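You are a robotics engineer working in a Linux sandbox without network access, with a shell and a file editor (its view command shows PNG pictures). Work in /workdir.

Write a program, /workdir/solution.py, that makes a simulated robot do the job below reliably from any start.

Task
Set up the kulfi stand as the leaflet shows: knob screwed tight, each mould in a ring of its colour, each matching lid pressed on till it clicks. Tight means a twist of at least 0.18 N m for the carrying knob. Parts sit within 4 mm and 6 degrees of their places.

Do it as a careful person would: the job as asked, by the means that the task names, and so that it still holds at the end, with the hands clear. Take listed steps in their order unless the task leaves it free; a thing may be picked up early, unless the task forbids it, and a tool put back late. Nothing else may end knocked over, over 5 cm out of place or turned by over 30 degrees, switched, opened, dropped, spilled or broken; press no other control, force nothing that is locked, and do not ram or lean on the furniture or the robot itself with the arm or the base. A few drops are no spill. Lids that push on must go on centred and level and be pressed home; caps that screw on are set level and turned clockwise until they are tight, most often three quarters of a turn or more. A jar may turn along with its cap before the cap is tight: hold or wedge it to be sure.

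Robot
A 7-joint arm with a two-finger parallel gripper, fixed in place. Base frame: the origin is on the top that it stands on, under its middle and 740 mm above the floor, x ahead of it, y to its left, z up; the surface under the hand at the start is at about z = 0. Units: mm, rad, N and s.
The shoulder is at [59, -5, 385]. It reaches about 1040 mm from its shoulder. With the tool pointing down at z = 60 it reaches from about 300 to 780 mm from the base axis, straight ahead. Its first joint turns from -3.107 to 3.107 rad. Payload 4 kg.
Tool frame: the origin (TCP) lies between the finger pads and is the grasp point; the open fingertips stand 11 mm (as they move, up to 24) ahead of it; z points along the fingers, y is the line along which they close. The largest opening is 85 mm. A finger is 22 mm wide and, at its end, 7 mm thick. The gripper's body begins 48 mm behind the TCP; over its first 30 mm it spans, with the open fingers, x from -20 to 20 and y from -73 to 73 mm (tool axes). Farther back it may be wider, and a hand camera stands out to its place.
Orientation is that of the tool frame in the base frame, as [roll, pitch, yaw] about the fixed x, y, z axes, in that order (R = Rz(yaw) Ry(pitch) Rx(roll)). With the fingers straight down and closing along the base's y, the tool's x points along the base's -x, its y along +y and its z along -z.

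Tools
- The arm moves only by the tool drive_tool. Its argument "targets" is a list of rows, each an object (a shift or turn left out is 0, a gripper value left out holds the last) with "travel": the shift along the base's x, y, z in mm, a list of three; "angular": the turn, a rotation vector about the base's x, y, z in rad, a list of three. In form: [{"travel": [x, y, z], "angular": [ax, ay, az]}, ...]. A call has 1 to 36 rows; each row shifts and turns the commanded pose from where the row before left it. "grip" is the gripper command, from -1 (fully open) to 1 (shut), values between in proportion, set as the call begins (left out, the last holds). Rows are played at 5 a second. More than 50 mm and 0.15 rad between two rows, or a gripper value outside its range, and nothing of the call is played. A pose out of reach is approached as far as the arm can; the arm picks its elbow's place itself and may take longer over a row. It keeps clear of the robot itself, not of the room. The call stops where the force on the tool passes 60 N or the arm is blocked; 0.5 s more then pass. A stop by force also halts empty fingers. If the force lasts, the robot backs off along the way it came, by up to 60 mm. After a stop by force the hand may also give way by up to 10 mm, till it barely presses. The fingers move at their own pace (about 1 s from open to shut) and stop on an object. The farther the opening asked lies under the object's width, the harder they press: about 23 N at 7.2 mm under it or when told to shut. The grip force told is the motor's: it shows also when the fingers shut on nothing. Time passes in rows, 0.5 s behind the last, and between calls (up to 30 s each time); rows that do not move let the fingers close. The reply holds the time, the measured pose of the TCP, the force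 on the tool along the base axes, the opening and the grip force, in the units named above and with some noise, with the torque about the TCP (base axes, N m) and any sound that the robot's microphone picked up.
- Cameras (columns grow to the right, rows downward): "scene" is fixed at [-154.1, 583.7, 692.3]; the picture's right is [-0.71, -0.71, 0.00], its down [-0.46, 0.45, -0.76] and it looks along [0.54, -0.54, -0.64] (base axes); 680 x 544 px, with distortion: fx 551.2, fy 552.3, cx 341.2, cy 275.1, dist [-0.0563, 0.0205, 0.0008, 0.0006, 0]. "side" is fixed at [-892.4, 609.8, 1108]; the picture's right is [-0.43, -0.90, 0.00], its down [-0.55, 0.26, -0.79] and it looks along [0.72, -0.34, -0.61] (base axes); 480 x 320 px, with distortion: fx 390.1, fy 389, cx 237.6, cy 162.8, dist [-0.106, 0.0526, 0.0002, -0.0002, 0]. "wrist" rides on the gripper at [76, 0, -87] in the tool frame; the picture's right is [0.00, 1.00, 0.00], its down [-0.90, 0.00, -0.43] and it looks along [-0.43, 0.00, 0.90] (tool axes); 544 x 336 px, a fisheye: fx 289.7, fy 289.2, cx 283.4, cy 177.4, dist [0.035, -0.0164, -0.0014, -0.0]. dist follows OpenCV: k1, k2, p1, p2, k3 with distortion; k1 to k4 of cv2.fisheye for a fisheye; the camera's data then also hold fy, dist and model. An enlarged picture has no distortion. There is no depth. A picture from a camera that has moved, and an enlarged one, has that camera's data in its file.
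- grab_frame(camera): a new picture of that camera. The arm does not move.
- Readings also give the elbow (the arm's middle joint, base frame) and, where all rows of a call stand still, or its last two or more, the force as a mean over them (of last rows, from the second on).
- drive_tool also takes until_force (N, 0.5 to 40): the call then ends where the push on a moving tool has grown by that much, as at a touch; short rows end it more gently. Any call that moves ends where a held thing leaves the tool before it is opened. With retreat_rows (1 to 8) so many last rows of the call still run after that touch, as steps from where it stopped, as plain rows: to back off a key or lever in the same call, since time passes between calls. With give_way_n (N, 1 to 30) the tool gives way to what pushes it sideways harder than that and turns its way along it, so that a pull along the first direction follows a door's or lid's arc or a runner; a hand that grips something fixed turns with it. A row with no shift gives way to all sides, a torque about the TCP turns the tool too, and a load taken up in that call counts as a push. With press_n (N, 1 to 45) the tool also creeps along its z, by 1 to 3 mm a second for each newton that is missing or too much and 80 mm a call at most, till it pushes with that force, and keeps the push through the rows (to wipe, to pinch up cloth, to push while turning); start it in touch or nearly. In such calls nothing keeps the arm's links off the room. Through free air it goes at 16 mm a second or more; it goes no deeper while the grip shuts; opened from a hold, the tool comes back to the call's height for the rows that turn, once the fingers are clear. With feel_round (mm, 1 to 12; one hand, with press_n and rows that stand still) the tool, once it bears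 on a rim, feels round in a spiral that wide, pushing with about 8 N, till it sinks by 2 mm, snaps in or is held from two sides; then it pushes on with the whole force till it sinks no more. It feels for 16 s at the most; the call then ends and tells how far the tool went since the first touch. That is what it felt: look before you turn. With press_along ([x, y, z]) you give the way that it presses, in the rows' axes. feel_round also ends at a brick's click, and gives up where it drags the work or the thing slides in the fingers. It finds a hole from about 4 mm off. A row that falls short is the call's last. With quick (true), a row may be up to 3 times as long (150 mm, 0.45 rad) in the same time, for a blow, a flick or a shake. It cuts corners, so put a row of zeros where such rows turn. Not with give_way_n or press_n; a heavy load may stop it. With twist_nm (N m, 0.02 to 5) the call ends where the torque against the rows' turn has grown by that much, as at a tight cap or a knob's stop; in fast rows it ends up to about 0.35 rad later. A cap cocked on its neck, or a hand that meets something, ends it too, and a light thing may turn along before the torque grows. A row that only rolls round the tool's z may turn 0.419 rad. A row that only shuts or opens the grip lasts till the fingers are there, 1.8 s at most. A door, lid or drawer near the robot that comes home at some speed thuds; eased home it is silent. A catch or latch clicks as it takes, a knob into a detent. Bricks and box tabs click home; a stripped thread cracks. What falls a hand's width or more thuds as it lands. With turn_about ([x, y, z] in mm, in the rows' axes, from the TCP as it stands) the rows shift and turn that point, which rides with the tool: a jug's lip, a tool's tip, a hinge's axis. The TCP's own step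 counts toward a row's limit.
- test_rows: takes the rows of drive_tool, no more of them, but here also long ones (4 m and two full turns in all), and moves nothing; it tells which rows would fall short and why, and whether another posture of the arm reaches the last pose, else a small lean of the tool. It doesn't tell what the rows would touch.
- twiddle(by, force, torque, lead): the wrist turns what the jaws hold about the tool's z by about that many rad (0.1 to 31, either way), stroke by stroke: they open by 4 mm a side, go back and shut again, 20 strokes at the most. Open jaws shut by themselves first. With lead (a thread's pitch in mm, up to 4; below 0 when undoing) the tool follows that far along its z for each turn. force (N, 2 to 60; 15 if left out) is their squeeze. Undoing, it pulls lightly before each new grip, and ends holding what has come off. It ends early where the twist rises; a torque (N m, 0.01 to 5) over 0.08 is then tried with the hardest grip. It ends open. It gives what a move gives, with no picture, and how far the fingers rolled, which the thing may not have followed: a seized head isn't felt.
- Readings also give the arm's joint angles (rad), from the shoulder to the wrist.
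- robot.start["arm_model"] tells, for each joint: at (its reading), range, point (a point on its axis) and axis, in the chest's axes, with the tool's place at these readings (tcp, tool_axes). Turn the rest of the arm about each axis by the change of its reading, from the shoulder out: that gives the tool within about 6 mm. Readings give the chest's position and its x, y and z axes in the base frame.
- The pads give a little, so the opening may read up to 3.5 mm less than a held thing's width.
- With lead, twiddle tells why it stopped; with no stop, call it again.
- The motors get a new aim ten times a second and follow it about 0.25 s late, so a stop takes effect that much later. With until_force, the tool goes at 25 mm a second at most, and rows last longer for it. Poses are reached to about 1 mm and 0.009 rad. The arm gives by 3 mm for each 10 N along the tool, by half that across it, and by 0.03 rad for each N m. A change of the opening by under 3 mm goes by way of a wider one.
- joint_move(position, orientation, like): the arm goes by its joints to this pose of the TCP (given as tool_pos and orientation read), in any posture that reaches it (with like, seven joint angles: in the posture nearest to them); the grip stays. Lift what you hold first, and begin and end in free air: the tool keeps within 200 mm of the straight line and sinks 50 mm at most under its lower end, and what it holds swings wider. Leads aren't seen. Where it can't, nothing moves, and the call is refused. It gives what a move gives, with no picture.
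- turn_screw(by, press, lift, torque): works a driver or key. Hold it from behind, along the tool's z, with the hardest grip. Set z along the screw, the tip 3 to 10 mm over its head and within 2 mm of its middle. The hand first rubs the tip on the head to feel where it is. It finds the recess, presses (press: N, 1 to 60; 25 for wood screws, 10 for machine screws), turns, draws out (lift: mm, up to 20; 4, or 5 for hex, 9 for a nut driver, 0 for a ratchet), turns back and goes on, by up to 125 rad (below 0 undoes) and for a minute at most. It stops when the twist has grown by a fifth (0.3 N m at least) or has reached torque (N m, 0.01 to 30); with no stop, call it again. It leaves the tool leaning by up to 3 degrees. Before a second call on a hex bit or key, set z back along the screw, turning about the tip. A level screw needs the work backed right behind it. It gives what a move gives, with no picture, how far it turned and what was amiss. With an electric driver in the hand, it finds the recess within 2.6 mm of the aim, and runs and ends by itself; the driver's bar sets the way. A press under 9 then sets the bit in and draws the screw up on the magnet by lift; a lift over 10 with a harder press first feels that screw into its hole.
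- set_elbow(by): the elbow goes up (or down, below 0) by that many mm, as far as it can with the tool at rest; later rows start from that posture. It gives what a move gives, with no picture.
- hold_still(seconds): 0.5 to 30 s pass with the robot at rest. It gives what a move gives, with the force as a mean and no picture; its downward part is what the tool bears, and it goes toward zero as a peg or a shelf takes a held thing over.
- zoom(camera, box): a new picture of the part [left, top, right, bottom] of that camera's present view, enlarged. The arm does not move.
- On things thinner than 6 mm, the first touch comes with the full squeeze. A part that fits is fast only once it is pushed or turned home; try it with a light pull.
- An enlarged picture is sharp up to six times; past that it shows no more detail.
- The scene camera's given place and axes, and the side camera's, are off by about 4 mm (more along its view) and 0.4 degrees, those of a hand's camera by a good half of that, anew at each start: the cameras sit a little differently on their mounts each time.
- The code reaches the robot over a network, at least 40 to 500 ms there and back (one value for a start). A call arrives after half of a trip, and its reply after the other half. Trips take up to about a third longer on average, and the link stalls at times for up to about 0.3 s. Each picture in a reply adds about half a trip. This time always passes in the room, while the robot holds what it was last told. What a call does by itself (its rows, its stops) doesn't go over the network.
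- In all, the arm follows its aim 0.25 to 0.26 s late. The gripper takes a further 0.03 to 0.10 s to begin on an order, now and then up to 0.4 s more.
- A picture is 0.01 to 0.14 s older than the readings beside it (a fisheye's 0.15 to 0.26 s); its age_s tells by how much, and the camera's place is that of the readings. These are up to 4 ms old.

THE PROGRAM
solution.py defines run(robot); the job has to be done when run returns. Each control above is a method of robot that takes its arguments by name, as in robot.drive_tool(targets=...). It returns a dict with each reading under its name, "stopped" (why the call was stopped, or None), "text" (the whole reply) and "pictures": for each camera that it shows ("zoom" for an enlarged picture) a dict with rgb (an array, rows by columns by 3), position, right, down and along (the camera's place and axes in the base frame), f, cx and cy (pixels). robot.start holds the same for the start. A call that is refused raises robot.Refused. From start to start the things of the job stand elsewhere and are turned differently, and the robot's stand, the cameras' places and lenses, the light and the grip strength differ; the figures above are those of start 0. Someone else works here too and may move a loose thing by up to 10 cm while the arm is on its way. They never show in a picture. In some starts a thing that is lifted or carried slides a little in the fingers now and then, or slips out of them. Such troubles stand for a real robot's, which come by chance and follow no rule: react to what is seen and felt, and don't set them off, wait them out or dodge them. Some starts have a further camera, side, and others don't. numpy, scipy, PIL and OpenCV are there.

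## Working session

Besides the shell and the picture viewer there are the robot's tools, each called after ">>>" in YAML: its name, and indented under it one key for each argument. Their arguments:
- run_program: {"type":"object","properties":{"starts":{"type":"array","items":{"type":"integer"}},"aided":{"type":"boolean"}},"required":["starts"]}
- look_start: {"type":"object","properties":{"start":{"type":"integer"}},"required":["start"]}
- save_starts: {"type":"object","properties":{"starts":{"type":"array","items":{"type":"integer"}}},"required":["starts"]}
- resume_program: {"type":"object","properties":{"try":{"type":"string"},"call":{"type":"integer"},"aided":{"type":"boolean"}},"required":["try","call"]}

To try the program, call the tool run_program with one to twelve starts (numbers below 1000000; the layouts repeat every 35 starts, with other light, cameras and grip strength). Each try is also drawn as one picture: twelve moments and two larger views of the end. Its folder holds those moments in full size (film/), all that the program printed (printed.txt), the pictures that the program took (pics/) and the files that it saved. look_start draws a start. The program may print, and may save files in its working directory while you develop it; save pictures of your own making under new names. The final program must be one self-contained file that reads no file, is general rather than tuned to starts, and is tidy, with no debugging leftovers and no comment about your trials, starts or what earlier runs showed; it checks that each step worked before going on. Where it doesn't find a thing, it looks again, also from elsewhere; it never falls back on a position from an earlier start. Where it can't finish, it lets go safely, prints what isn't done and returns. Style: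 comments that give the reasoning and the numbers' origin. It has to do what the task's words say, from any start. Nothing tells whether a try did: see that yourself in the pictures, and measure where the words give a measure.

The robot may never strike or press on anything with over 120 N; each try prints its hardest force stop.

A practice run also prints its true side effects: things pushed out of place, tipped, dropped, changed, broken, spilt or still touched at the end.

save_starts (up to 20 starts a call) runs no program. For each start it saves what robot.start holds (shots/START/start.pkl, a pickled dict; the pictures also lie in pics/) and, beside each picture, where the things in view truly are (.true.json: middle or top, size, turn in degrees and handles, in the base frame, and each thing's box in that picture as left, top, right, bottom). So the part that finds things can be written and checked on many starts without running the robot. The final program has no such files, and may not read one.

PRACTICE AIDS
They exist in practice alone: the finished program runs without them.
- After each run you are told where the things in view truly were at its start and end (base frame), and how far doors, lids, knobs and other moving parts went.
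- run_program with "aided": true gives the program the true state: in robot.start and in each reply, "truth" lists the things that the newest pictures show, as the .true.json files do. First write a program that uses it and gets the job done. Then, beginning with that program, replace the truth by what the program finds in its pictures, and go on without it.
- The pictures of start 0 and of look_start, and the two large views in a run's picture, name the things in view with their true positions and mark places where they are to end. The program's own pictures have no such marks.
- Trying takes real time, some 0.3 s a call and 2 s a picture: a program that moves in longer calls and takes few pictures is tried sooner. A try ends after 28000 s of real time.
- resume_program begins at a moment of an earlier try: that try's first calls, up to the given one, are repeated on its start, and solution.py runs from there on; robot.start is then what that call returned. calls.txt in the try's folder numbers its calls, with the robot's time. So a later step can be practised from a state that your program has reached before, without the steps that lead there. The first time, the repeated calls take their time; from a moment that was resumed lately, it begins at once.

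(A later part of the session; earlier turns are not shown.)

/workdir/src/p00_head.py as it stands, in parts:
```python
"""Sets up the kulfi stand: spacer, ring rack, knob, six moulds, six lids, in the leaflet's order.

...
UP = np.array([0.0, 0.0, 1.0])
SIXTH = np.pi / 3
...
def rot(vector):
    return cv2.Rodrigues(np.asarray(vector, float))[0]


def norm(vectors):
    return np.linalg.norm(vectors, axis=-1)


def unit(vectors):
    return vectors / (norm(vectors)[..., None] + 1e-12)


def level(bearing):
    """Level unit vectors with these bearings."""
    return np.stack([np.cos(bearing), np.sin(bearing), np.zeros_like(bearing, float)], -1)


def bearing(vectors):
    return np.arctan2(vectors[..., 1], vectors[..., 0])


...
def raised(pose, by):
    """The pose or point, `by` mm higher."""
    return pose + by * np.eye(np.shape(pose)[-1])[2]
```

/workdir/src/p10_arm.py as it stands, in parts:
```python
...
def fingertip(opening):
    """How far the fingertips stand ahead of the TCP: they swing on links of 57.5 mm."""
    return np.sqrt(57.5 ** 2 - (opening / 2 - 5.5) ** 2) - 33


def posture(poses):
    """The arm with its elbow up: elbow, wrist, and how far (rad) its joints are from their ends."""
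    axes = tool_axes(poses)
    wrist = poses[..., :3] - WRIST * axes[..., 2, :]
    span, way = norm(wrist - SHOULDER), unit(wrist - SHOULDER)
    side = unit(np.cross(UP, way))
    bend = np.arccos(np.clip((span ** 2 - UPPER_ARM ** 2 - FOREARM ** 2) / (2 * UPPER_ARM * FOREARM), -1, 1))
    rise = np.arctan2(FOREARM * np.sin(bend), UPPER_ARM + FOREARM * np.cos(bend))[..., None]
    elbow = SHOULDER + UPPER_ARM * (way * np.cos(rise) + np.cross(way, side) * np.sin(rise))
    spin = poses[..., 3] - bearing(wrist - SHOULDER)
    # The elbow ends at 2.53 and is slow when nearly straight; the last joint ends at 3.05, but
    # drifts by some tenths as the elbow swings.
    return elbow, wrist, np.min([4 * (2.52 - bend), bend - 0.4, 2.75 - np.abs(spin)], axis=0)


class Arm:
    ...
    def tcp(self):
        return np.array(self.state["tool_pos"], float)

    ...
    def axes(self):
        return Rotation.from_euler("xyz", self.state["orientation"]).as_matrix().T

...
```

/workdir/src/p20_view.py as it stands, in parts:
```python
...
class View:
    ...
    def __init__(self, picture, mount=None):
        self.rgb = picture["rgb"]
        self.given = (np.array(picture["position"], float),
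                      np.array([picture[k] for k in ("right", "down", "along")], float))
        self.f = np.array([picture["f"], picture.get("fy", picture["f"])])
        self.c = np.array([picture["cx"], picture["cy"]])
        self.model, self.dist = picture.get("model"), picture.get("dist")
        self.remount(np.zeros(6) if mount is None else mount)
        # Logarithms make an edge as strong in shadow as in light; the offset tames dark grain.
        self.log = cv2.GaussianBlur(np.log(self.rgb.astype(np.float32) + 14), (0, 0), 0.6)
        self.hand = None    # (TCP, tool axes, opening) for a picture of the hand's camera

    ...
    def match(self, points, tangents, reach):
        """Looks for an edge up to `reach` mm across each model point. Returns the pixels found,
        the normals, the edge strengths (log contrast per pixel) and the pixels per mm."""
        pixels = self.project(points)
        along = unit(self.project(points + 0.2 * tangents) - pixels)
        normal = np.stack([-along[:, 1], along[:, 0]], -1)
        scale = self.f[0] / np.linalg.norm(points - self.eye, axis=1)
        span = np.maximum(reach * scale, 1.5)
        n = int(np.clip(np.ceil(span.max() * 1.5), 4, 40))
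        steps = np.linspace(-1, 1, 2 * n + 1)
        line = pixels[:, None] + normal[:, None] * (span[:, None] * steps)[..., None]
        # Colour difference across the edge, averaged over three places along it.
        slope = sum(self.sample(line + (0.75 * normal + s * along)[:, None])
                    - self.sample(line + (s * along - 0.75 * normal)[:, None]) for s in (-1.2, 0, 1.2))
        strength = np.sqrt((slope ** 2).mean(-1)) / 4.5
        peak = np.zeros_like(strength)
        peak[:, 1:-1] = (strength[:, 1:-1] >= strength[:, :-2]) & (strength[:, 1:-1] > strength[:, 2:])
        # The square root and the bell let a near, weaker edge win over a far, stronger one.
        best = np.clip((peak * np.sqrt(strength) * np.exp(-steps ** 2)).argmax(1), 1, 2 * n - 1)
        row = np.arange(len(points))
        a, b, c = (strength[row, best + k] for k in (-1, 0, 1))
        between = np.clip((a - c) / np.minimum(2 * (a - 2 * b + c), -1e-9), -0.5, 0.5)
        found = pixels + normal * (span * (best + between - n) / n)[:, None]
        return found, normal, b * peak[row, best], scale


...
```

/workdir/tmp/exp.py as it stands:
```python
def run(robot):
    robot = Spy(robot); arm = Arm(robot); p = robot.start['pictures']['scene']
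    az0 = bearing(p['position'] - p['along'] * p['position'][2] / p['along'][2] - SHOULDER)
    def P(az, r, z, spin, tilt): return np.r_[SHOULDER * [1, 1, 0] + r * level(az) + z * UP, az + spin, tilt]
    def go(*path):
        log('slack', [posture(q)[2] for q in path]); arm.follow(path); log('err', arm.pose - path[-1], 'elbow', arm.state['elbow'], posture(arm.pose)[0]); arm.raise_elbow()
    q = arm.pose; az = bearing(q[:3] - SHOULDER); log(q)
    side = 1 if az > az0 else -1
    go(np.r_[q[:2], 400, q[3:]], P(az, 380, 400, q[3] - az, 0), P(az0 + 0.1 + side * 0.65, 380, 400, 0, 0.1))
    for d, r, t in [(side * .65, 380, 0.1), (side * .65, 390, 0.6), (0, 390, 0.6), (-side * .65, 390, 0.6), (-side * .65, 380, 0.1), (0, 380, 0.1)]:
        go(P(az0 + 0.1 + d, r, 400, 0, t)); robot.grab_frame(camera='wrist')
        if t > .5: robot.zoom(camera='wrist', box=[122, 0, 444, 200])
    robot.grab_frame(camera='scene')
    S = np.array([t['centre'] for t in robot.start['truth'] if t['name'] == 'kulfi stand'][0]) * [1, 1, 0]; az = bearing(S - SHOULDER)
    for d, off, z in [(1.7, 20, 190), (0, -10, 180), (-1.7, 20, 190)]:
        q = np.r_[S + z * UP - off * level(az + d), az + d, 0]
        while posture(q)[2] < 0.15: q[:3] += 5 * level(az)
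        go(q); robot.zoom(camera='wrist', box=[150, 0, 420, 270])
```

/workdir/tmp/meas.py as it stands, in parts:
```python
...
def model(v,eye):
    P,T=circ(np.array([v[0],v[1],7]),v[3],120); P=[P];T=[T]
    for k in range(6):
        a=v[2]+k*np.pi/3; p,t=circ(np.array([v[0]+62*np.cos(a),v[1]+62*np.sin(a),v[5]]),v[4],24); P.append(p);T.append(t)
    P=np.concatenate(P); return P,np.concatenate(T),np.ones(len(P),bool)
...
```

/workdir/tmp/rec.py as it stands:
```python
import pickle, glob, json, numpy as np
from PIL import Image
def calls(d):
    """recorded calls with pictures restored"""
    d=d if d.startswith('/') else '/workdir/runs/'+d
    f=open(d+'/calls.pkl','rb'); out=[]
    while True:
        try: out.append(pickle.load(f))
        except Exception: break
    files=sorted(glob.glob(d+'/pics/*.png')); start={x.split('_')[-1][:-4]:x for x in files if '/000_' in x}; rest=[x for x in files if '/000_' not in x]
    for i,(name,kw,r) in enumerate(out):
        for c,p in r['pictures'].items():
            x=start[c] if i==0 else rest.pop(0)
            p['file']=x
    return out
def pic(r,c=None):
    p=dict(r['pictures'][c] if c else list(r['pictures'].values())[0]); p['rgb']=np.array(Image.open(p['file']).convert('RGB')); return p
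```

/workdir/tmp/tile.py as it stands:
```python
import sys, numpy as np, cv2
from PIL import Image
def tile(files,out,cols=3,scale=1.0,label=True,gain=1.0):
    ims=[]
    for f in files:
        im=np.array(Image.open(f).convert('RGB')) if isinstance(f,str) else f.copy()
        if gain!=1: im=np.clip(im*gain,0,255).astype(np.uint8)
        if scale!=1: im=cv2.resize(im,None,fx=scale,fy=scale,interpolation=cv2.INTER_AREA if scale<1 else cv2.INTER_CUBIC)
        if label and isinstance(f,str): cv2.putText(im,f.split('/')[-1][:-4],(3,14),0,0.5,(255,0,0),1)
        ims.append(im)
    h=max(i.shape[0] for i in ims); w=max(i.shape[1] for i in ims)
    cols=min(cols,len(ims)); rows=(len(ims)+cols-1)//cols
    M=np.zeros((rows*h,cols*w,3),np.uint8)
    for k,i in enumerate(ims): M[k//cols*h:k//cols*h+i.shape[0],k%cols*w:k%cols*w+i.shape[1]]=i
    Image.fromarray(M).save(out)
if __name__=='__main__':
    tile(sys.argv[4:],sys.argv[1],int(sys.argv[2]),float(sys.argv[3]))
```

View /workdir/tmp/a.png

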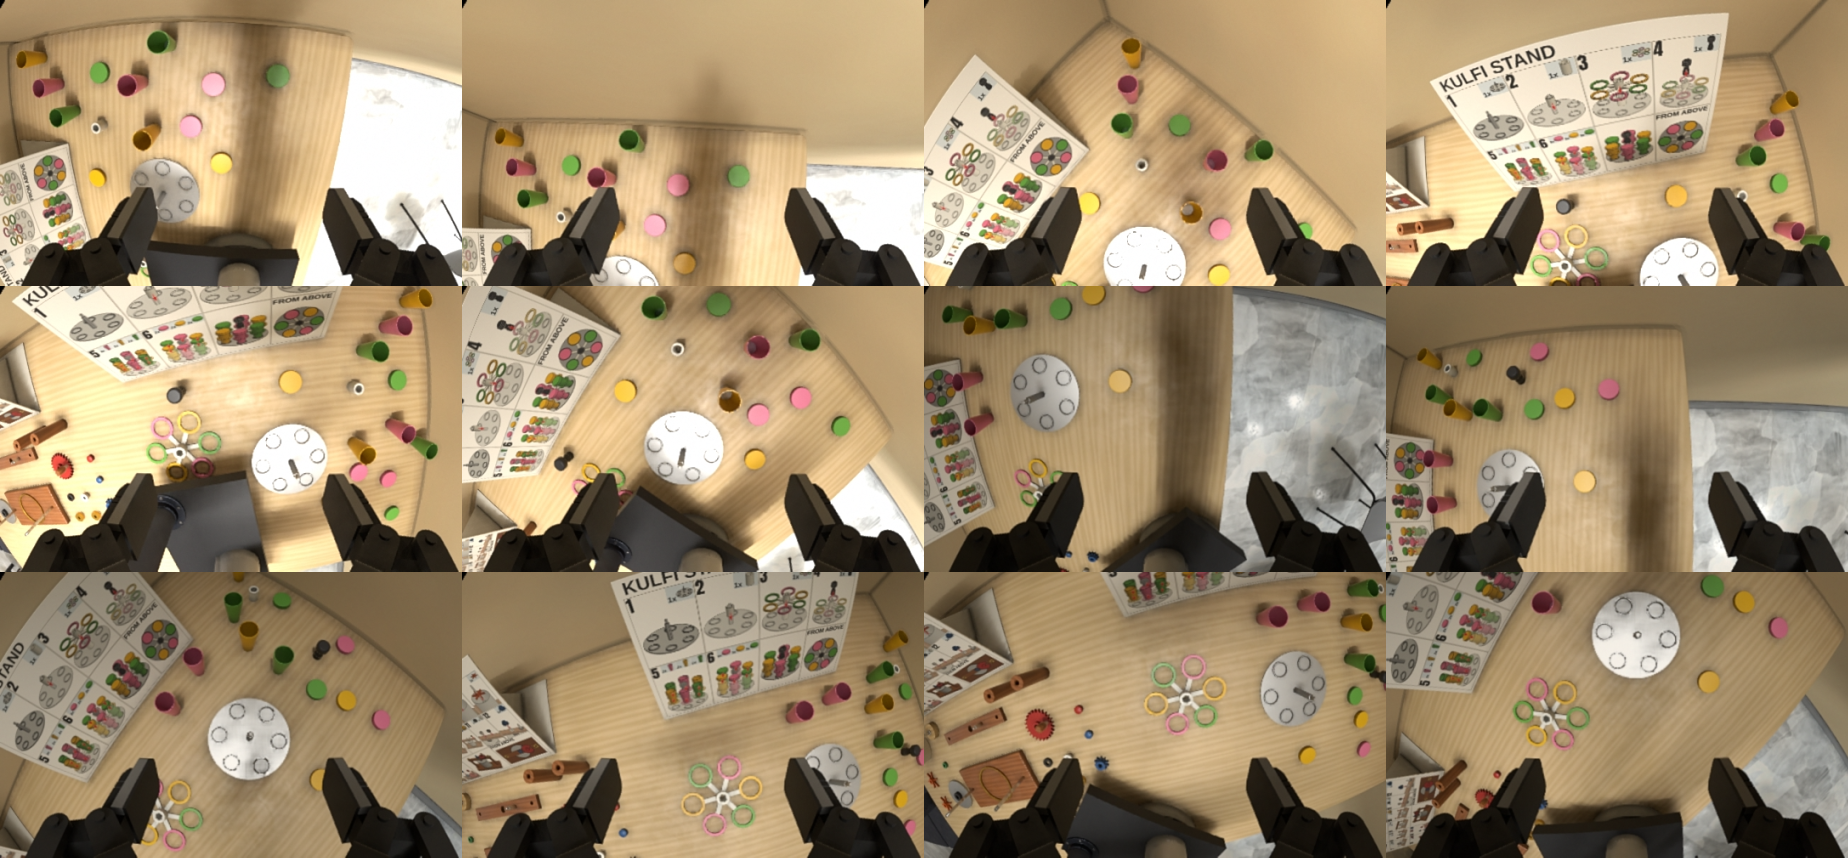

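```bash
cd /workdir && python3 - <<'E'
s=open('src/p10_arm.py').read()
s=s.replace('''def posture(poses):''','''def finger(opening):
    """Sections through a finger from tip to palm, each as its four corners in the tool frame.
    The tip is 22 by 7 mm; the rest was measured in pictures of the hand."""
    tip, y = fingertip(opening), opening / 2
    sections = [(tip, y, y + 7, 11), (tip - 6, y, y + 13, 11), (tip - 30, y, y + 18, 11),
                (tip - 42, y, y + 32, 20), (-65, 0, 62 + 0.16 * opening, 20), (-90, 0, 60, 20)]
    return np.array([[(-x, inner, z), (-x, outer, z), (x, outer, z), (x, inner, z)]
                     for z, inner, outer, x in sections])


def posture(poses):''')
open('src/p10_arm.py','w').write(s)
E
cat > src/p20_things.py <<'E'

# ---------------------------------------------------------------- the kit
# Sizes were measured in close pictures. A thing's own frame has its origin in the middle of its
# underside and z along its axis.

def circle(z, radius, middle=0.0):
    """Edge points about 3 mm apart, each with its tangent."""
    out = level(np.linspace(0, 2 * np.pi, int(np.clip(2 * radius, 24, 120)), endpoint=False))
    return np.stack([middle + radius * out + z * UP, np.cross(UP, out)], 1)


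RINGS = 62 * level(SIXTH * np.arange(6))    # the rack's rings, and the stand's seats under them


def rings(z, *radii):
    return [circle(z, radius, middle) for middle in RINGS for radius in radii]


@dataclass(frozen=True, eq=False)
class Kind:
    name: str
    count: int
    outline: tuple      # (z, radius) up the round body
    face: list          # the level edges that show from above, all at about one height
    edges: list         # further edges
    radius: float       # of the room that it takes
    grip_z: float = 0   # the height at which the pads hold it,
    width: float = 0    # its width there,
    depth: float = 0    # and how far the fingertips reach beyond

    @property
    def height(self):
        return self.outline[-1][0]


STAND = Kind("stand", 1, ((7, 6.5), (72, 6.5), (74, 4), (87, 3.5)),
             [circle(7, 84.5)], rings(10.5, 16.5), 85)
SPACER = Kind("spacer", 1, ((0, 12), (36, 12)),
              [circle(36, 11.7), circle(36, 8.0)], [circle(0, 12)], 12, 28, 24, 8)
RACK = Kind("rack", 1, ((6, 13), (30, 13)),
            rings(6, 24.8, 19.2), [circle(30, 12.7)], 87, 20, 26, 9)
KNOB = Kind("knob", 1, ((0, 11), (14, 11), (22, 8), (34, 8), (41, 15), (53, 15), (57, 12)),
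            [circle(53, 14.8)], [circle(57, 11.7), circle(41, 14.8), circle(0, 11)], 15, 47, 30, 8)
MOULD = Kind("mould", 6, ((0, 13), (80, 20)),
             [circle(80, 20), circle(80, 18.8)], [circle(0, 13)], 20, 77, 40, 13)
LID = Kind("lid", 6, ((0, 23), (12, 23), (13, 22)),
           [circle(12.7, 22.4)], [circle(0, 23)], 23, 7, 46, 4.3)
KINDS = (STAND, RACK, MOULD, LID, KNOB, SPACER)
COLOURS = ("pink", "yellow", "green")


@dataclass(eq=False)
class Thing:
    kind: Kind
    at: np.ndarray
    axes: np.ndarray = field(default_factory=lambda: np.eye(3))    # its x, y and z, as rows
    colour: str = ""

    def __str__(self):
        return f"{self.colour} {self.kind.name}".strip()

    def world(self, points):
        return self.at + points @ self.axes

    def own(self, points):
        return (points - self.at) @ self.axes.T

    @property
    def middle(self):
        return self.world(UP * self.kind.height / 2)

    @property
    def turn(self):
        return bearing(self.axes[0])

    def moved(self, shift, turn=(0, 0, 0), about=None):
        """A copy, turned (by default about its origin) and shifted."""
        about, matrix = self.at if about is None else about, rot(turn).T
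        return replace(self, at=about + shift + (self.at - about) @ matrix, axes=self.axes @ matrix)

    def edges(self, eye):
        """Edge points and tangents in its own frame: the circles, and the flanks as seen from `eye`."""
        eye, found = self.own(eye), self.kind.face + self.kind.edges
        for (z0, r0), (z1, r1) in zip(self.kind.outline, self.kind.outline[1:]):
            # A line of sight grazes a cone where its normal is square to that line.
            cosine = (r0 + (r1 - r0) * (eye[2] - z0) / (z1 - z0)) / (norm(eye[:2]) + 1e-6)
            if z1 - z0 > 10 and abs(cosine) < 0.95:
                for side in (-1, 1):
                    out = level(bearing(eye) + side * np.arccos(cosine))
                    low, high = r0 * out + z0 * UP, r1 * out + z1 * UP
                    points = np.linspace(low, high, int((z1 - z0) / 4) + 2)[1:-1]
                    found = found + [np.stack([points, 0 * points + unit(high - low)], 1)]
        return np.concatenate(found).transpose(1, 0, 2)

    def hides(self, points, eye):
        """Which points lie behind its body, taken a little smaller so as not to hide its own edges."""
        z, radius = np.transpose(self.kind.outline)
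        points, half = self.own(points), UP * self.kind.height / 2
        sight = unit(self.own(eye) - points)
        along = ((half - points) * sight).sum(1)[:, None] + np.linspace(-1, 1, 24) * np.hypot(half[2], radius.max())
        probes = points[:, None] + sight[:, None] * along[..., None]
        room = np.interp(probes[..., 2], np.clip(z, z[0] + 1, z[-1] - 1), radius - 0.7, 0, 0)
        return ((norm(probes[..., :2]) < room) & (along > 0)).any(1)

    def distance(self, points):
        """From its surface; a stand or a rack counts as a disc round its body."""
        points = self.own(points)
        z, r = points[..., 2], norm(points[..., :2])

        def cylinder(radius, height):
            side, end = r - radius, np.abs(z - height / 2) - height / 2
            return np.hypot(np.maximum(side, 0), np.maximum(end, 0)) + np.minimum(np.maximum(side, end), 0)

        body = cylinder(np.interp(z, *np.transpose(self.kind.outline)), self.kind.height)
        return np.minimum(body, cylinder(self.kind.radius, 8)) if self.kind in (STAND, RACK) else body

E
cat > src/p30_view.py <<'E'

# ---------------------------------------------------------------- pictures

EDGE = 0.008    # the least slope, in log colour per pixel, that stands out from the wood's grain


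class View:
    """A picture with its camera model. `mount` corrects the camera's given place: a shift and a
    turn, both in the camera's own axes. `hand` is (TCP, tool axes, opening) for the hand's camera."""

    def __init__(self, picture, mount=np.zeros(6), hand=None):
        self.given = (np.array(picture["position"], float),
                      np.array([picture[k] for k in ("right", "down", "along")], float))
        self.f = np.array([picture["f"], picture.get("fy", picture["f"])])
        self.c = np.array([picture["cx"], picture["cy"]])
        self.model, self.dist, self.hand = picture.get("model"), picture.get("dist"), hand
        self.remount(mount)
        # Logarithms make an edge as strong in shade as in light; the offset tames dark grain.
        # Brightness counts half, since shadows and grain change little else.
        log = cv2.GaussianBlur(np.log(picture["rgb"].astype(np.float32) + 14), (0, 0), 0.6)
        self.image = log - log.mean(-1, keepdims=True) / 2
        self.size = np.array(log.shape[1::-1])
        self.clear = np.ones(log.shape[:2], np.uint8)
        if hand:
            for side in (1, -1):
                sections = hand[0] + finger(hand[2]) * [1.1, side, 1] @ hand[1]
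                for pair in zip(sections[:-1], sections[1:]):
                    hull = cv2.convexHull(self.project(np.concatenate(pair)).astype(np.int32))
                    cv2.fillConvexPoly(self.clear, hull, 0)
        self.clear = cv2.erode(self.clear, np.ones((7, 7), np.uint8), borderValue=0)

    def remount(self, mount):
        position, axes = self.given
        self.eye = position + mount[:3] @ axes
        self.axes = rot(mount[3:]).T @ axes

    def project(self, points):
        x, y, z = np.moveaxis((points - self.eye) @ self.axes.T, -1, 0)
        if self.model == "fisheye":
            r = np.hypot(x, y) + 1e-9
            angle = np.minimum(np.arctan2(r, z), 1.5)
            gain = angle * np.polyval([*self.dist[::-1], 1], angle ** 2) / r
        else:
            gain = 1 / np.maximum(z, 1e-3)    # an enlarged picture has no distortion
        return np.clip(np.stack([x * gain, y * gain], -1) * self.f + self.c, -1e4, 1e4)

    def sample(self, pixels, image=None):
        grid = pixels.astype(np.float32)
        out = cv2.remap(self.image if image is None else image, grid if grid.ndim == 3 else grid[None],
                        None, cv2.INTER_LINEAR)
        return out if grid.ndim == 3 else out[0]

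    def sees(self, points, things=()):
        """Which points are in the picture, and behind neither the fingers nor these things."""
        seen = self.sample(self.project(points), self.clear) > 0
        for thing in things:
            aside = norm(np.cross(unit(points - self.eye), thing.middle - self.eye))
            near = seen & (aside < 50)
            if near.any():
                seen[near] = ~thing.hides(points[near], self.eye)
        return seen

    def match(self, points, tangents, reach):
        """Looks for an edge up to `reach` mm across each model point. Returns the pixels found,
        the normals, the edges' slopes and the pixels per mm."""
        pixels = self.project(points)
        along = unit(self.project(points + 0.2 * tangents) - pixels)
        normal = np.stack([-along[:, 1], along[:, 0]], -1)
        scale = self.f[0] / norm(points - self.eye)
        span = np.maximum(reach * scale, 1.5)
        n = int(np.clip(np.ceil(span.max() * 1.5), 4, 40))
        steps = np.linspace(-1, 1, 2 * n + 1)
        line = pixels[:, None] + normal[:, None] * (span[:, None] * steps)[..., None]
        # Colour difference across the edge, averaged over three places along it.
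        slope = sum(self.sample(line + (0.75 * normal + s * along)[:, None])
                    - self.sample(line + (s * along - 0.75 * normal)[:, None]) for s in (-1.2, 0, 1.2))
        slope = np.sqrt((slope ** 2).mean(-1)) / 4.5
        peak = np.zeros_like(slope)
        peak[:, 1:-1] = (slope[:, 1:-1] >= slope[:, :-2]) & (slope[:, 1:-1] > slope[:, 2:])
        # The square root and the bell let a near, weaker edge win over a far, stronger one.
        best = np.clip((peak * np.sqrt(slope) * np.exp(-steps ** 2)).argmax(1), 1, 2 * n - 1)
        row = np.arange(len(points))
        a, b, c = (slope[row, best + k] for k in (-1, 0, 1))
        between = np.clip((a - c) / np.minimum(2 * (a - 2 * b + c), -1e-9), -0.5, 0.5)
        found = pixels + normal * (span * (best + between - n) / n)[:, None]
        return found, normal, b * peak[row, best], scale


def fit(views, build, prior, reaches, others=(), remount=False):
    """Pulls the edges of the things `build(values)` onto the pictures' edges, from values of 0.

    `prior` is how large each value is expected to be, `reaches` how far (mm) to look for edges in
    each round; `others` may hide edges. With `remount` the last six values are the camera's mount.
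    Returns the values and the share of the edge points in sight that lie on an edge."""
    prior = np.array(prior, float)
    values, share = np.zeros(len(prior)), 0.0

    def misfits(values, matches):
        things, out = build(values), []
        for view, points, keep, found, normal, scale in matches:
            if remount:
                view.remount(values[-6:])
            points = np.concatenate([thing.world(own) for thing, own in zip(things, points)])[keep]
            out.append(((view.project(points) - found) * normal).sum(1) / scale)
        return np.concatenate(out)

    for reach in reaches:
        things, matches, slopes = build(values), [], []
        for view in views:
            if remount:
                view.remount(values[-6:])
            own, tangents = zip(*(thing.edges(view.eye) for thing in things))
            points = np.concatenate([thing.world(p) for thing, p in zip(things, own)])
            tangents = np.concatenate([t @ thing.axes for thing, t in zip(things, tangents)])
            keep = view.sees(points, [*things, *others])
            if keep.sum() >= 12:
                found, normal, slope, scale = view.match(points[keep], tangents[keep], reach)
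                matches.append((view, own, keep, found, normal, scale))
                slopes.append(slope)
        if not matches:
            return values, 0.0
        slope = np.concatenate(slopes)
        # An edge is placed to about half a pixel, and the models hold to about a quarter mm.
        noise = np.hypot(0.5 / np.concatenate([match[-1] for match in matches]), 0.25)
        misfit = misfits(values, matches)
        jacobian = np.stack([(misfits(values + 1e-3 * step, matches) - misfit) / 1e-3
                             for step in np.diag(prior)], 1)
        move = np.zeros(len(values))
        for _ in range(4):
            left = (misfit + jacobian @ move) / np.hypot(noise, 0.3 * reach)
            weight = np.clip(slope / EDGE - 0.5, 0, 1) / (1 + left ** 2) ** 2
            weighted = jacobian.T * (weight / noise ** 2 / 4)    # neighbours share their errors
            move = -np.linalg.solve(weighted @ jacobian + np.eye(len(values)),
                                    weighted @ misfit + values / prior)
        values = values + move * prior
        share = np.mean((slope > EDGE) & (np.abs(misfit + jacobian @ move) < 1.5 * noise))
    return values, share


def fit_standing(views, thing, reaches, others=()):
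    """Fits where a thing stands and how it is turned."""
    def build(v):
        return [thing.moved([v[0], v[1], 0], v[2] * UP)]
    values, share = fit(views, build, [2 * reaches[0], 2 * reaches[0], 0.1], reaches, others)
    return build(values)[0], share

E
cat > src/p40_find.py <<'E'

# ---------------------------------------------------------------- finding things

class Plan:
    """The pictures, thrown onto level planes over a rectangle of the table. What lies in a plane
    keeps its true shape there and falls on the same spot from every picture."""

    def __init__(self, views, low, high, step):
        self.views, self.low, self.step = views, np.array(low, float), step
        x, y = np.meshgrid(*(np.arange(a, b, step) for a, b in zip(low, high)))
        self.points = np.stack([x, y, 0 * x], -1)

    def layers(self, z):
        """For each picture, its colours in the plane and how much they count."""
        points = raised(self.points, z)
        for view in self.views:
            pixels = view.project(points)
            seen = cv2.erode(view.sample(pixels, view.clear), np.ones((3, 3), np.uint8))
            yield view.sample(pixels), seen * ((view.eye[2] - z) / norm(points - view.eye)) ** 3

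    def edges(self, z):
        """Edge directions as complex numbers (doubled angle, length up to 1), and where they are known."""
        total, weights = 0, 1e-3
        for image, weight in self.layers(z):
            dx, dy = (cv2.Sobel(image, -1, *order) / (8 * self.step) for order in ((1, 0), (0, 1)))
            # 0.02 per mm is above the grain, and below the weakest edge of a part.
            total += weight * ((dx + 1j * dy) ** 2).sum(-1) / ((dx ** 2 + dy ** 2).sum(-1) + 0.02 ** 2)
            weights += weight
        return total / weights, weights > 0.02

    def peaks(self, score, least, apart):
        size = int(2 * apart / self.step) + 1
        found = np.argwhere((score > least) & (score == cv2.dilate(score, np.ones((size, size), np.uint8))))
        return sorted(map(tuple, found), key=lambda cell: -score[cell])

    def candidates(self, kind):
        """Where the edges that this kind shows from above are matched, best first."""
        points, tangents = np.concatenate(kind.face).transpose(1, 0, 2)
        edges, known = self.edges(points[0, 2])
        turns = np.arange(0, SIXTH, 0.08) if kind is RACK else [0.0]
        half, scores = int(kind.radius / self.step) + 2, []
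        for turn in turns:
            cells = np.round((points @ rot(turn * UP).T)[:, 1::-1] / self.step).astype(int) + half
            kernel = np.zeros((2 * half + 1,) * 2, complex)
            np.add.at(kernel, tuple(cells.T), -np.exp(2j * (bearing(tangents) + turn)) / len(points))
            match = sum(cv2.filter2D(part(edges), -1, part(kernel)) for part in (np.real, np.imag))
            scores.append(match / np.maximum(cv2.filter2D(known * 1.0, -1, np.abs(kernel)), 0.7))
        score, best = np.max(scores, 0), np.argmax(scores, 0)
        return [(score[cell], Thing(kind, self.points[cell], rot(turns[best[cell]] * UP).T))
                for cell in self.peaks(score, 0.25, min(kind.radius, 30))]

E
cat > tmp/lib.py <<'E'
import sys,glob,pickle,time; sys.path.insert(0,'/workdir/tmp')
from rec import calls,pic
from tile import tile
def log(*a): pass
for _f in sorted(glob.glob('/workdir/src/p*.py')): exec(compile(open(_f).read(),_f,'exec'))
np.set_printoptions(precision=2,suppress=True,linewidth=190)
NAME={'kulfi stand':STAND,'spacer tube':SPACER,'ring rack':RACK,'carrying knob':KNOB,'kulfi mould':MOULD,'mould lid':LID}
def views(d,kinds=('wrist',),mount=np.zeros(6)):
    C=calls(d); out=[]; st=C[0][2]
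    for i,(n,k,r) in enumerate(C):
        if 'tool_pos' in r: st=r
        if i and r['pictures'] and k.get('camera')=='wrist' and list(r['pictures'])[0] in kinds:
            p=pic(r); v=View(p,mount,(np.array(st['tool_pos']),Rotation.from_euler('xyz',st['orientation']).as_matrix().T,st['opening'])); v.rgb=p['rgb']; v.n=i; v.truth=r.get('truth'); out.append(v)
    return out,C[0][2].get('truth')
def draw(v,things,scale=1,others=()):
    im=cv2.resize(np.clip(v.rgb*(150/np.percentile(v.rgb,70)),0,255).astype(np.uint8),None,fx=scale,fy=scale,interpolation=cv2.INTER_CUBIC)
    for t in things:
        P=t.world(t.edges(v.eye)[0]); 
        for u in v.project(P[v.sees(P,[*things,*others])]): cv2.circle(im,tuple(int(x) for x in np.round(((u+.5)*scale-.5)*16)),12,(0,255,255),-1,cv2.LINE_AA,4)
    return im
E
cat > tmp/t1.py <<'E'
from lib import *
for s in sys.argv[1:]:
    V,T=views(f'013_start{s}'); t0=time.time()
    P=Plan(V,(-200,-800),(1000,800),2.0); print('start',s)
    for kind in KINDS:
        c=P.candidates(kind); tr=[np.array(t['centre'][:2]) for t in T if NAME[t['name']] is kind]
        print('  ',kind.name,len(c),' '.join(('%.2f(%d)'%(sc,d) if (d:=min(norm(th.at[:2]-x) for x in tr))<9 else '[%.2f]'%sc) for sc,th in c[:kind.count+5]))
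    print(time.time()-t0)
E
cd tmp && python3 t1.py 10 13 22 32
```

```text
start 10
   stand 2 0.73(4) [0.27]
   rack 3 0.63(5) [0.37] [0.27]
   mould 43 0.89(3) 0.83(5) 0.83(4) 0.80(4) 0.79(6) [0.76] 0.75(5) [0.72] [0.61] [0.58] [0.58]
   lid 50 0.84(5) 0.83(4) 0.80(4) [0.79] 0.78(2) 0.78(4) [0.76] 0.76(3) [0.73] [0.67] [0.66]
   knob 57 [0.86] [0.85] 0.80(5) [0.64] [0.64] [0.61]
   spacer 49 0.78(5) [0.73] [0.61] [0.58] [0.56] [0.51]
3.5362188816070557
start 13
   stand 4 0.85(3) [0.29] [0.26] [0.26]
   rack 4 0.61(2) [0.31] [0.29] [0.27]
   mould 58 0.86(2) 0.83(2) 0.82(3) 0.81(3) 0.78(2) 0.77(3) [0.70] [0.66] [0.59] [0.59] [0.58]
   lid 51 0.89(6) 0.82(2) 0.80(5) 0.77(5) 0.76(4) 0.74(4) [0.73] [0.72] [0.67] [0.66] [0.66]
   knob 66 0.83(4) [0.81] [0.76] [0.74] [0.69] [0.69]
   spacer 63 0.73(3) [0.70] [0.65] [0.60] [0.59] [0.56]
3.2421231269836426
start 22
   stand 4 0.83(4) [0.37] [0.30] [0.26]
   rack 3 0.70(2) [0.38] [0.25]
   mould 76 0.89(4) 0.89(7) 0.88(6) 0.87(6) 0.86(8) 0.85(4) [0.56] [0.56] [0.51] [0.48] [0.46]
   lid 70 0.90(5) 0.85(5) 0.85(4) 0.82(6) 0.80(6) 0.79(7) [0.72] [0.71] [0.70] [0.68] [0.65]
   knob 143 [0.83] 0.80(5) [0.63] [0.62] [0.62] [0.58]
   spacer 101 [0.76] [0.75] 0.73(6) [0.72] [0.69] [0.68]
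3.218891143798828
start 32
   stand 3 0.83(5) [0.32] [0.26]
   rack 9 0.73(5) [0.36] [0.35] [0.29] [0.28] [0.26]
   mould 72 0.91(5) 0.88(5) 0.88(4) 0.87(3) 0.87(5) 0.87(4) [0.81] [0.78] [0.76] [0.71] [0.68]
   lid 65 0.89(5) 0.89(5) [0.82] 0.82(5) 0.81(5) 0.80(5) [0.79] [0.78] 0.78(4) [0.76] [0.75]
   knob 98 0.89(4) [0.89] [0.81] [0.79] [0.76] [0.72]
   spacer 76 0.80(5) [0.75] [0.70] [0.69] [0.69] [0.63]
3.208843946456909
```

```bash
cd /workdir/tmp && cat > t2.py <<'E'
from lib import *
ims=[]
for s in (10,13,22,16):
    V,T=views(f'013_start{s}')
    P=Plan(V,(-300,-800),(1150,800),3.2)
    tot=0;W=1e-3;pp=0;rid=0
    for im,w in P.layers(0):
        tot=tot+im*w[...,None];W=W+w
        c=im[...,2]-im[...,0]; c=c-np.median(c[w>0.05]); pp=pp+w*np.clip(c/0.4,0,1)
    m=tot/W[...,None]; m=np.exp(m+m.mean(-1,keepdims=True))-14
    ims.append(np.clip(m*1.3,0,255).astype(np.uint8)[::-1])
    ims.append(np.repeat(np.clip(pp/W*255,0,255).astype(np.uint8)[::-1,:,None],3,2))
tile(ims,'a.png',4)
E
python3 t2.py
```

```text
(no output)
```

View /workdir/tmp/a.png

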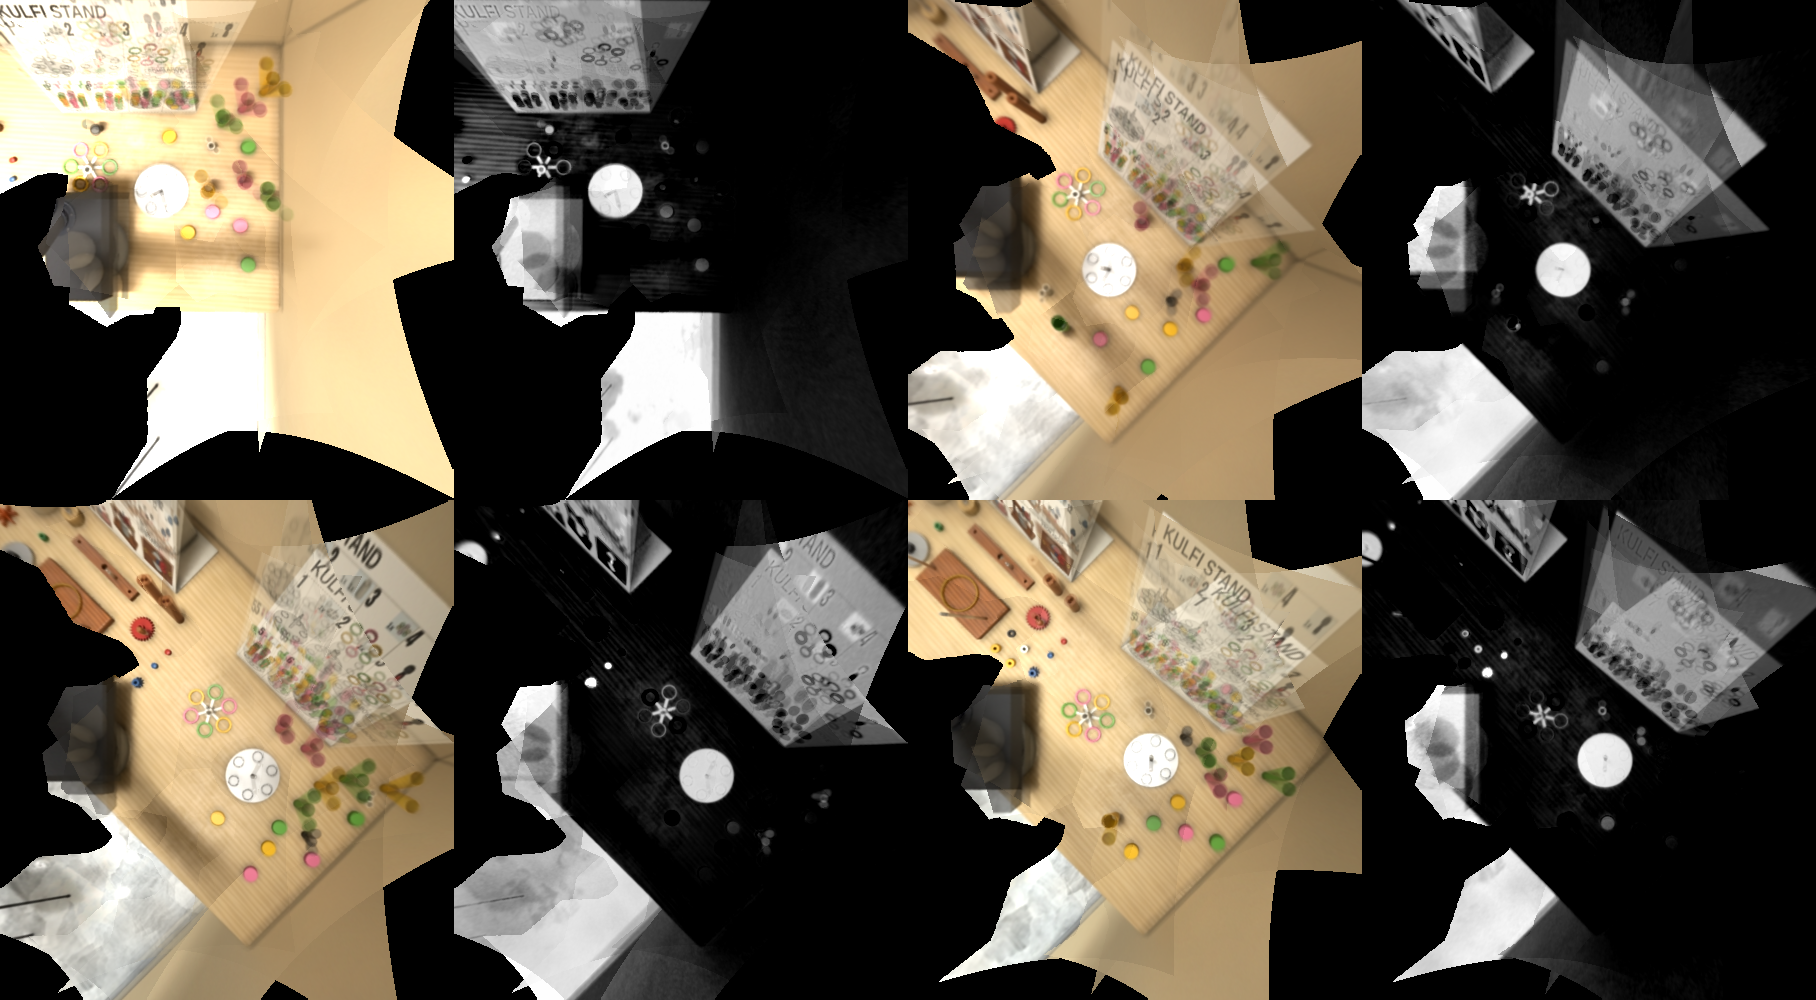

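```bash
cd /workdir && cat >> src/p40_find.py <<'E'
    def cells(self, points):
        return tuple(np.clip(np.round((points[..., k] - self.low[k]) / self.step).astype(int),
                             0, self.points.shape[1 - k] - 1) for k in (1, 0))

    def paper(self, z):
        """From 0 to 1: how much bluer than the wood and the walls. Unseen spots get 0.3."""
        total, weights = 0.003, 0.01
        for image, weight in self.layers(z):
            blue = image[..., 2] - image[..., 0]
            if (weight > 0.05).any():
                total += weight * np.clip((blue - np.quantile(blue[weight > 0.05], 0.3)) / 0.3, 0, 1)
                weights += weight
        return total / weights


class Leaflet:
    """An A3 card that leans back by 30 degrees, with a prop reaching 200 mm behind its foot."""
    HALF, HEIGHT, LEAN, PROP = 210, 258, np.tan(np.radians(30)), 205

    def __init__(self, plan):
        """Every spot on the border of a papery patch is tried as the middle of the foot."""
        heights = (0, 60, 120, 180)
        paper = [plan.paper(z) for z in heights]
        slope = np.stack(np.gradient(cv2.GaussianBlur(paper[0], (0, 0), 10 / plan.step))[::-1], -1)
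        border = norm(slope) / plan.step > 0.008
        feet = plan.points[border][:, None, None]
        backs = bearing(slope[border])[:, None, None] + np.radians(np.arange(-9, 9.1, 1.5))[:, None]
        inner, ends = np.linspace(-1, 1, 9) * (self.HALF - 8), np.array([-1, 1]) * (self.HALF + 8)

        def mean(layer, across, back):
            points = feet + level(backs + np.pi / 2) * across[:, None] + level(backs) * back
            return layer[plan.cells(points)].mean(-1)

        score = mean(paper[0], inner, 5) - mean(paper[0], inner, -7)
        for z, layer in zip(heights, paper):
            score += (mean(layer, inner, z * self.LEAN + 5) - mean(layer, ends, z * self.LEAN + 5)) / 2
        best = np.unravel_index(score.argmax(), score.shape)
        self.score, self.at, self.axes = score[best], feet[best[0], 0, 0], rot(backs[best][0] * UP).T

    def corners(self):
        return self.at + np.array([(back, side * self.HALF, z) for side in (-1, 1)
                                   for back, z in ((0, 0), (self.HEIGHT * self.LEAN, self.HEIGHT),
                                                   (self.PROP, 0))]) @ self.axes

    def distance(self, points):
        back, across, z = np.moveaxis((points - self.at) @ self.axes.T, -1, 0)
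        front = (z * self.LEAN - back) / np.hypot(1, self.LEAN)
        return np.max([front, back - self.PROP, np.abs(across) - self.HALF, z - self.HEIGHT], 0)

    def mask(self, view):
        """Blanks it out of a picture, for its drawings look like parts."""
        corners = self.corners()
        points = np.linspace(corners[:, None], corners[None], 12).reshape(-1, 3)
        points = points[(points - view.eye) @ view.axes[2] > 10]
        if len(points):
            cv2.fillConvexPoly(view.clear, cv2.convexHull(view.project(points).astype(np.int32)), 0)


def find_walls(plan, inside):
    """Walls show as dark lines where they meet the table, beyond all the points `inside`.
    Returns (normal, distance from the base) for the clearest one and the two square to it."""
    edges = plan.edges(0, 0.012)[0]
    strong = np.abs(edges) > 0.15
    points, edges = plan.points[strong], edges[strong]

    def line(angle):
        """The length of the clearest line with this normal, and the distance of the nearest that is
        half as long. Anything nearer than 350 mm is the table's edge beside the robot."""
        votes = np.maximum((edges * np.exp(-2j * angle)).real, 0) ** 2 * plan.step
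        bins = np.maximum(points @ level(angle) / plan.step, 0).astype(int)
        length = np.convolve(np.bincount(bins, votes, 1000), [0.25, 0.5, 0.25], "same")
        length[:int(max(350, (inside @ level(angle)).max()) / plan.step)] = 0
        return length.max(), np.argmax(length > length.max() / 2) * plan.step

    first = max(np.radians(np.arange(0, 360, 0.5)), key=line)
    return [(level(angle), *line(angle)[::-1]) for angle in first + np.pi / 2 * np.arange(-1, 2)]

E
python3 - <<'E'
s=open('/workdir/src/p40_find.py').read()
s=s.replace('def edges(self, z):','def edges(self, z, faint=0.02):').replace('''            # 0.02 per mm is above the grain, and below the weakest edge of a part.
''','').replace('+ 0.02 ** 2)','+ faint ** 2)').replace('''and where they are known."""''','''and where they are known.
        A slope of 0.02 per mm is above the grain and below the weakest edge of a part."""''')
open('/workdir/src/p40_find.py','w').write(s)
E
cd tmp; cat > t3.py <<'E'
from lib import *
ims=[]
for s in (2,10,12,13,16,22,32,34):
    V,T=views(f'013_start{s}'); t0=time.time()
    P=Plan(V,(-400,-900),(1200,900),4.0); L=Leaflet(P); t1=time.time()
    tot=0;W=1e-3
    for im,w in P.layers(0): tot=tot+im*w[...,None];W=W+w
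    for v in V: L.mask(v)
    pts=np.array([t['centre'] for t in T]); walls=find_walls(P,np.r_[pts,L.corners()[[0,1,3,4]]])
    print(s,'leaflet %.2f'%L.score,L.at,np.degrees(bearing(L.axes[0])).round(1),[(np.degrees(bearing(n)).round(1).item(),d.item(),int(l),int(d-(pts@n).max())) for n,d,l in walls],'min to leaflet',int(L.distance(pts*[1,1,0]).min()),round(t1-t0,1),round(time.time()-t1,1))
    m=tot/W[...,None]; m=np.exp(m+m.mean(-1,keepdims=True))-14; m=np.ascontiguousarray(np.clip(m*1.2,0,255).astype(np.uint8))
    px=lambda p:tuple(int(x) for x in (p[:2]-P.low)/P.step)
    c=L.corners()
    for a,b in((0,3),(0,2),(3,5),(2,5)): cv2.line(m,px(c[a]),px(c[b]),(255,0,0))
    for n,d,l in walls:
        if l>40: cv2.line(m,px(n*d+np.cross(n,UP)*2000),px(n*d-np.cross(n,UP)*2000),(0,0,255))
    ims.append(m[::-1])
tile(ims,'a.png',4)
E
python3 t3.py
```

```text
2 leaflet 2.19 [532. 228.   0.] 45.1 [(-45.0, 684.0, 136, 53), (45.0, 740.0, 206, 129), (135.0, 348.0, 134, 379)] min to leaflet 56 1.3 0.5
10 leaflet 1.47 [112. 436.   0.] 90.8 [(0.0, 588.0, 184, 47), (90.0, 796.0, 461, 299), (180.0, 368.0, 95, 358)] min to leaflet 44 1.0 0.4
12 leaflet 2.06 [376. 536.   0.] 91.1 [(-128.5, 364.0, 6, 717), (-38.5, 512.0, 233, 12), (51.5, 968.0, 11, 95)] min to leaflet 53 1.1 0.4
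13 leaflet 1.96 [452. 156.   0.] 44.4 [(-45.5, 672.0, 105, 69), (44.5, 752.0, 371, 204), (134.5, 348.0, 89, 397)] min to leaflet 38 1.1 0.4
16 leaflet 1.73 [544. 188.   0.] 50.5 [(-39.0, 736.0, 65, 20), (51.0, 860.0, 294, 350), (141.0, 356.0, 64, 503)] min to leaflet 73 1.2 0.5
22 leaflet 1.98 [600. 156.   0.] 44.4 [(-173.0, 348.0, 2, 710), (-83.0, 452.0, 270, 0), (7.0, 892.0, 9, -3)] min to leaflet 51 1.2 0.5
32 leaflet 2.06 [500. 188.   0.] 44.8 [(-44.5, 684.0, 128, 26), (45.5, 704.0, 347, 120), (135.5, 348.0, 93, 350)] min to leaflet 50 1.2 0.4
34 leaflet 1.84 [ 536. -132.    0.] 0.6 [(-90.0, 640.0, 117, 42), (0.0, 748.0, 267, 190), (90.0, 388.0, 138, 391)] min to leaflet 58 1.1 0.4
```

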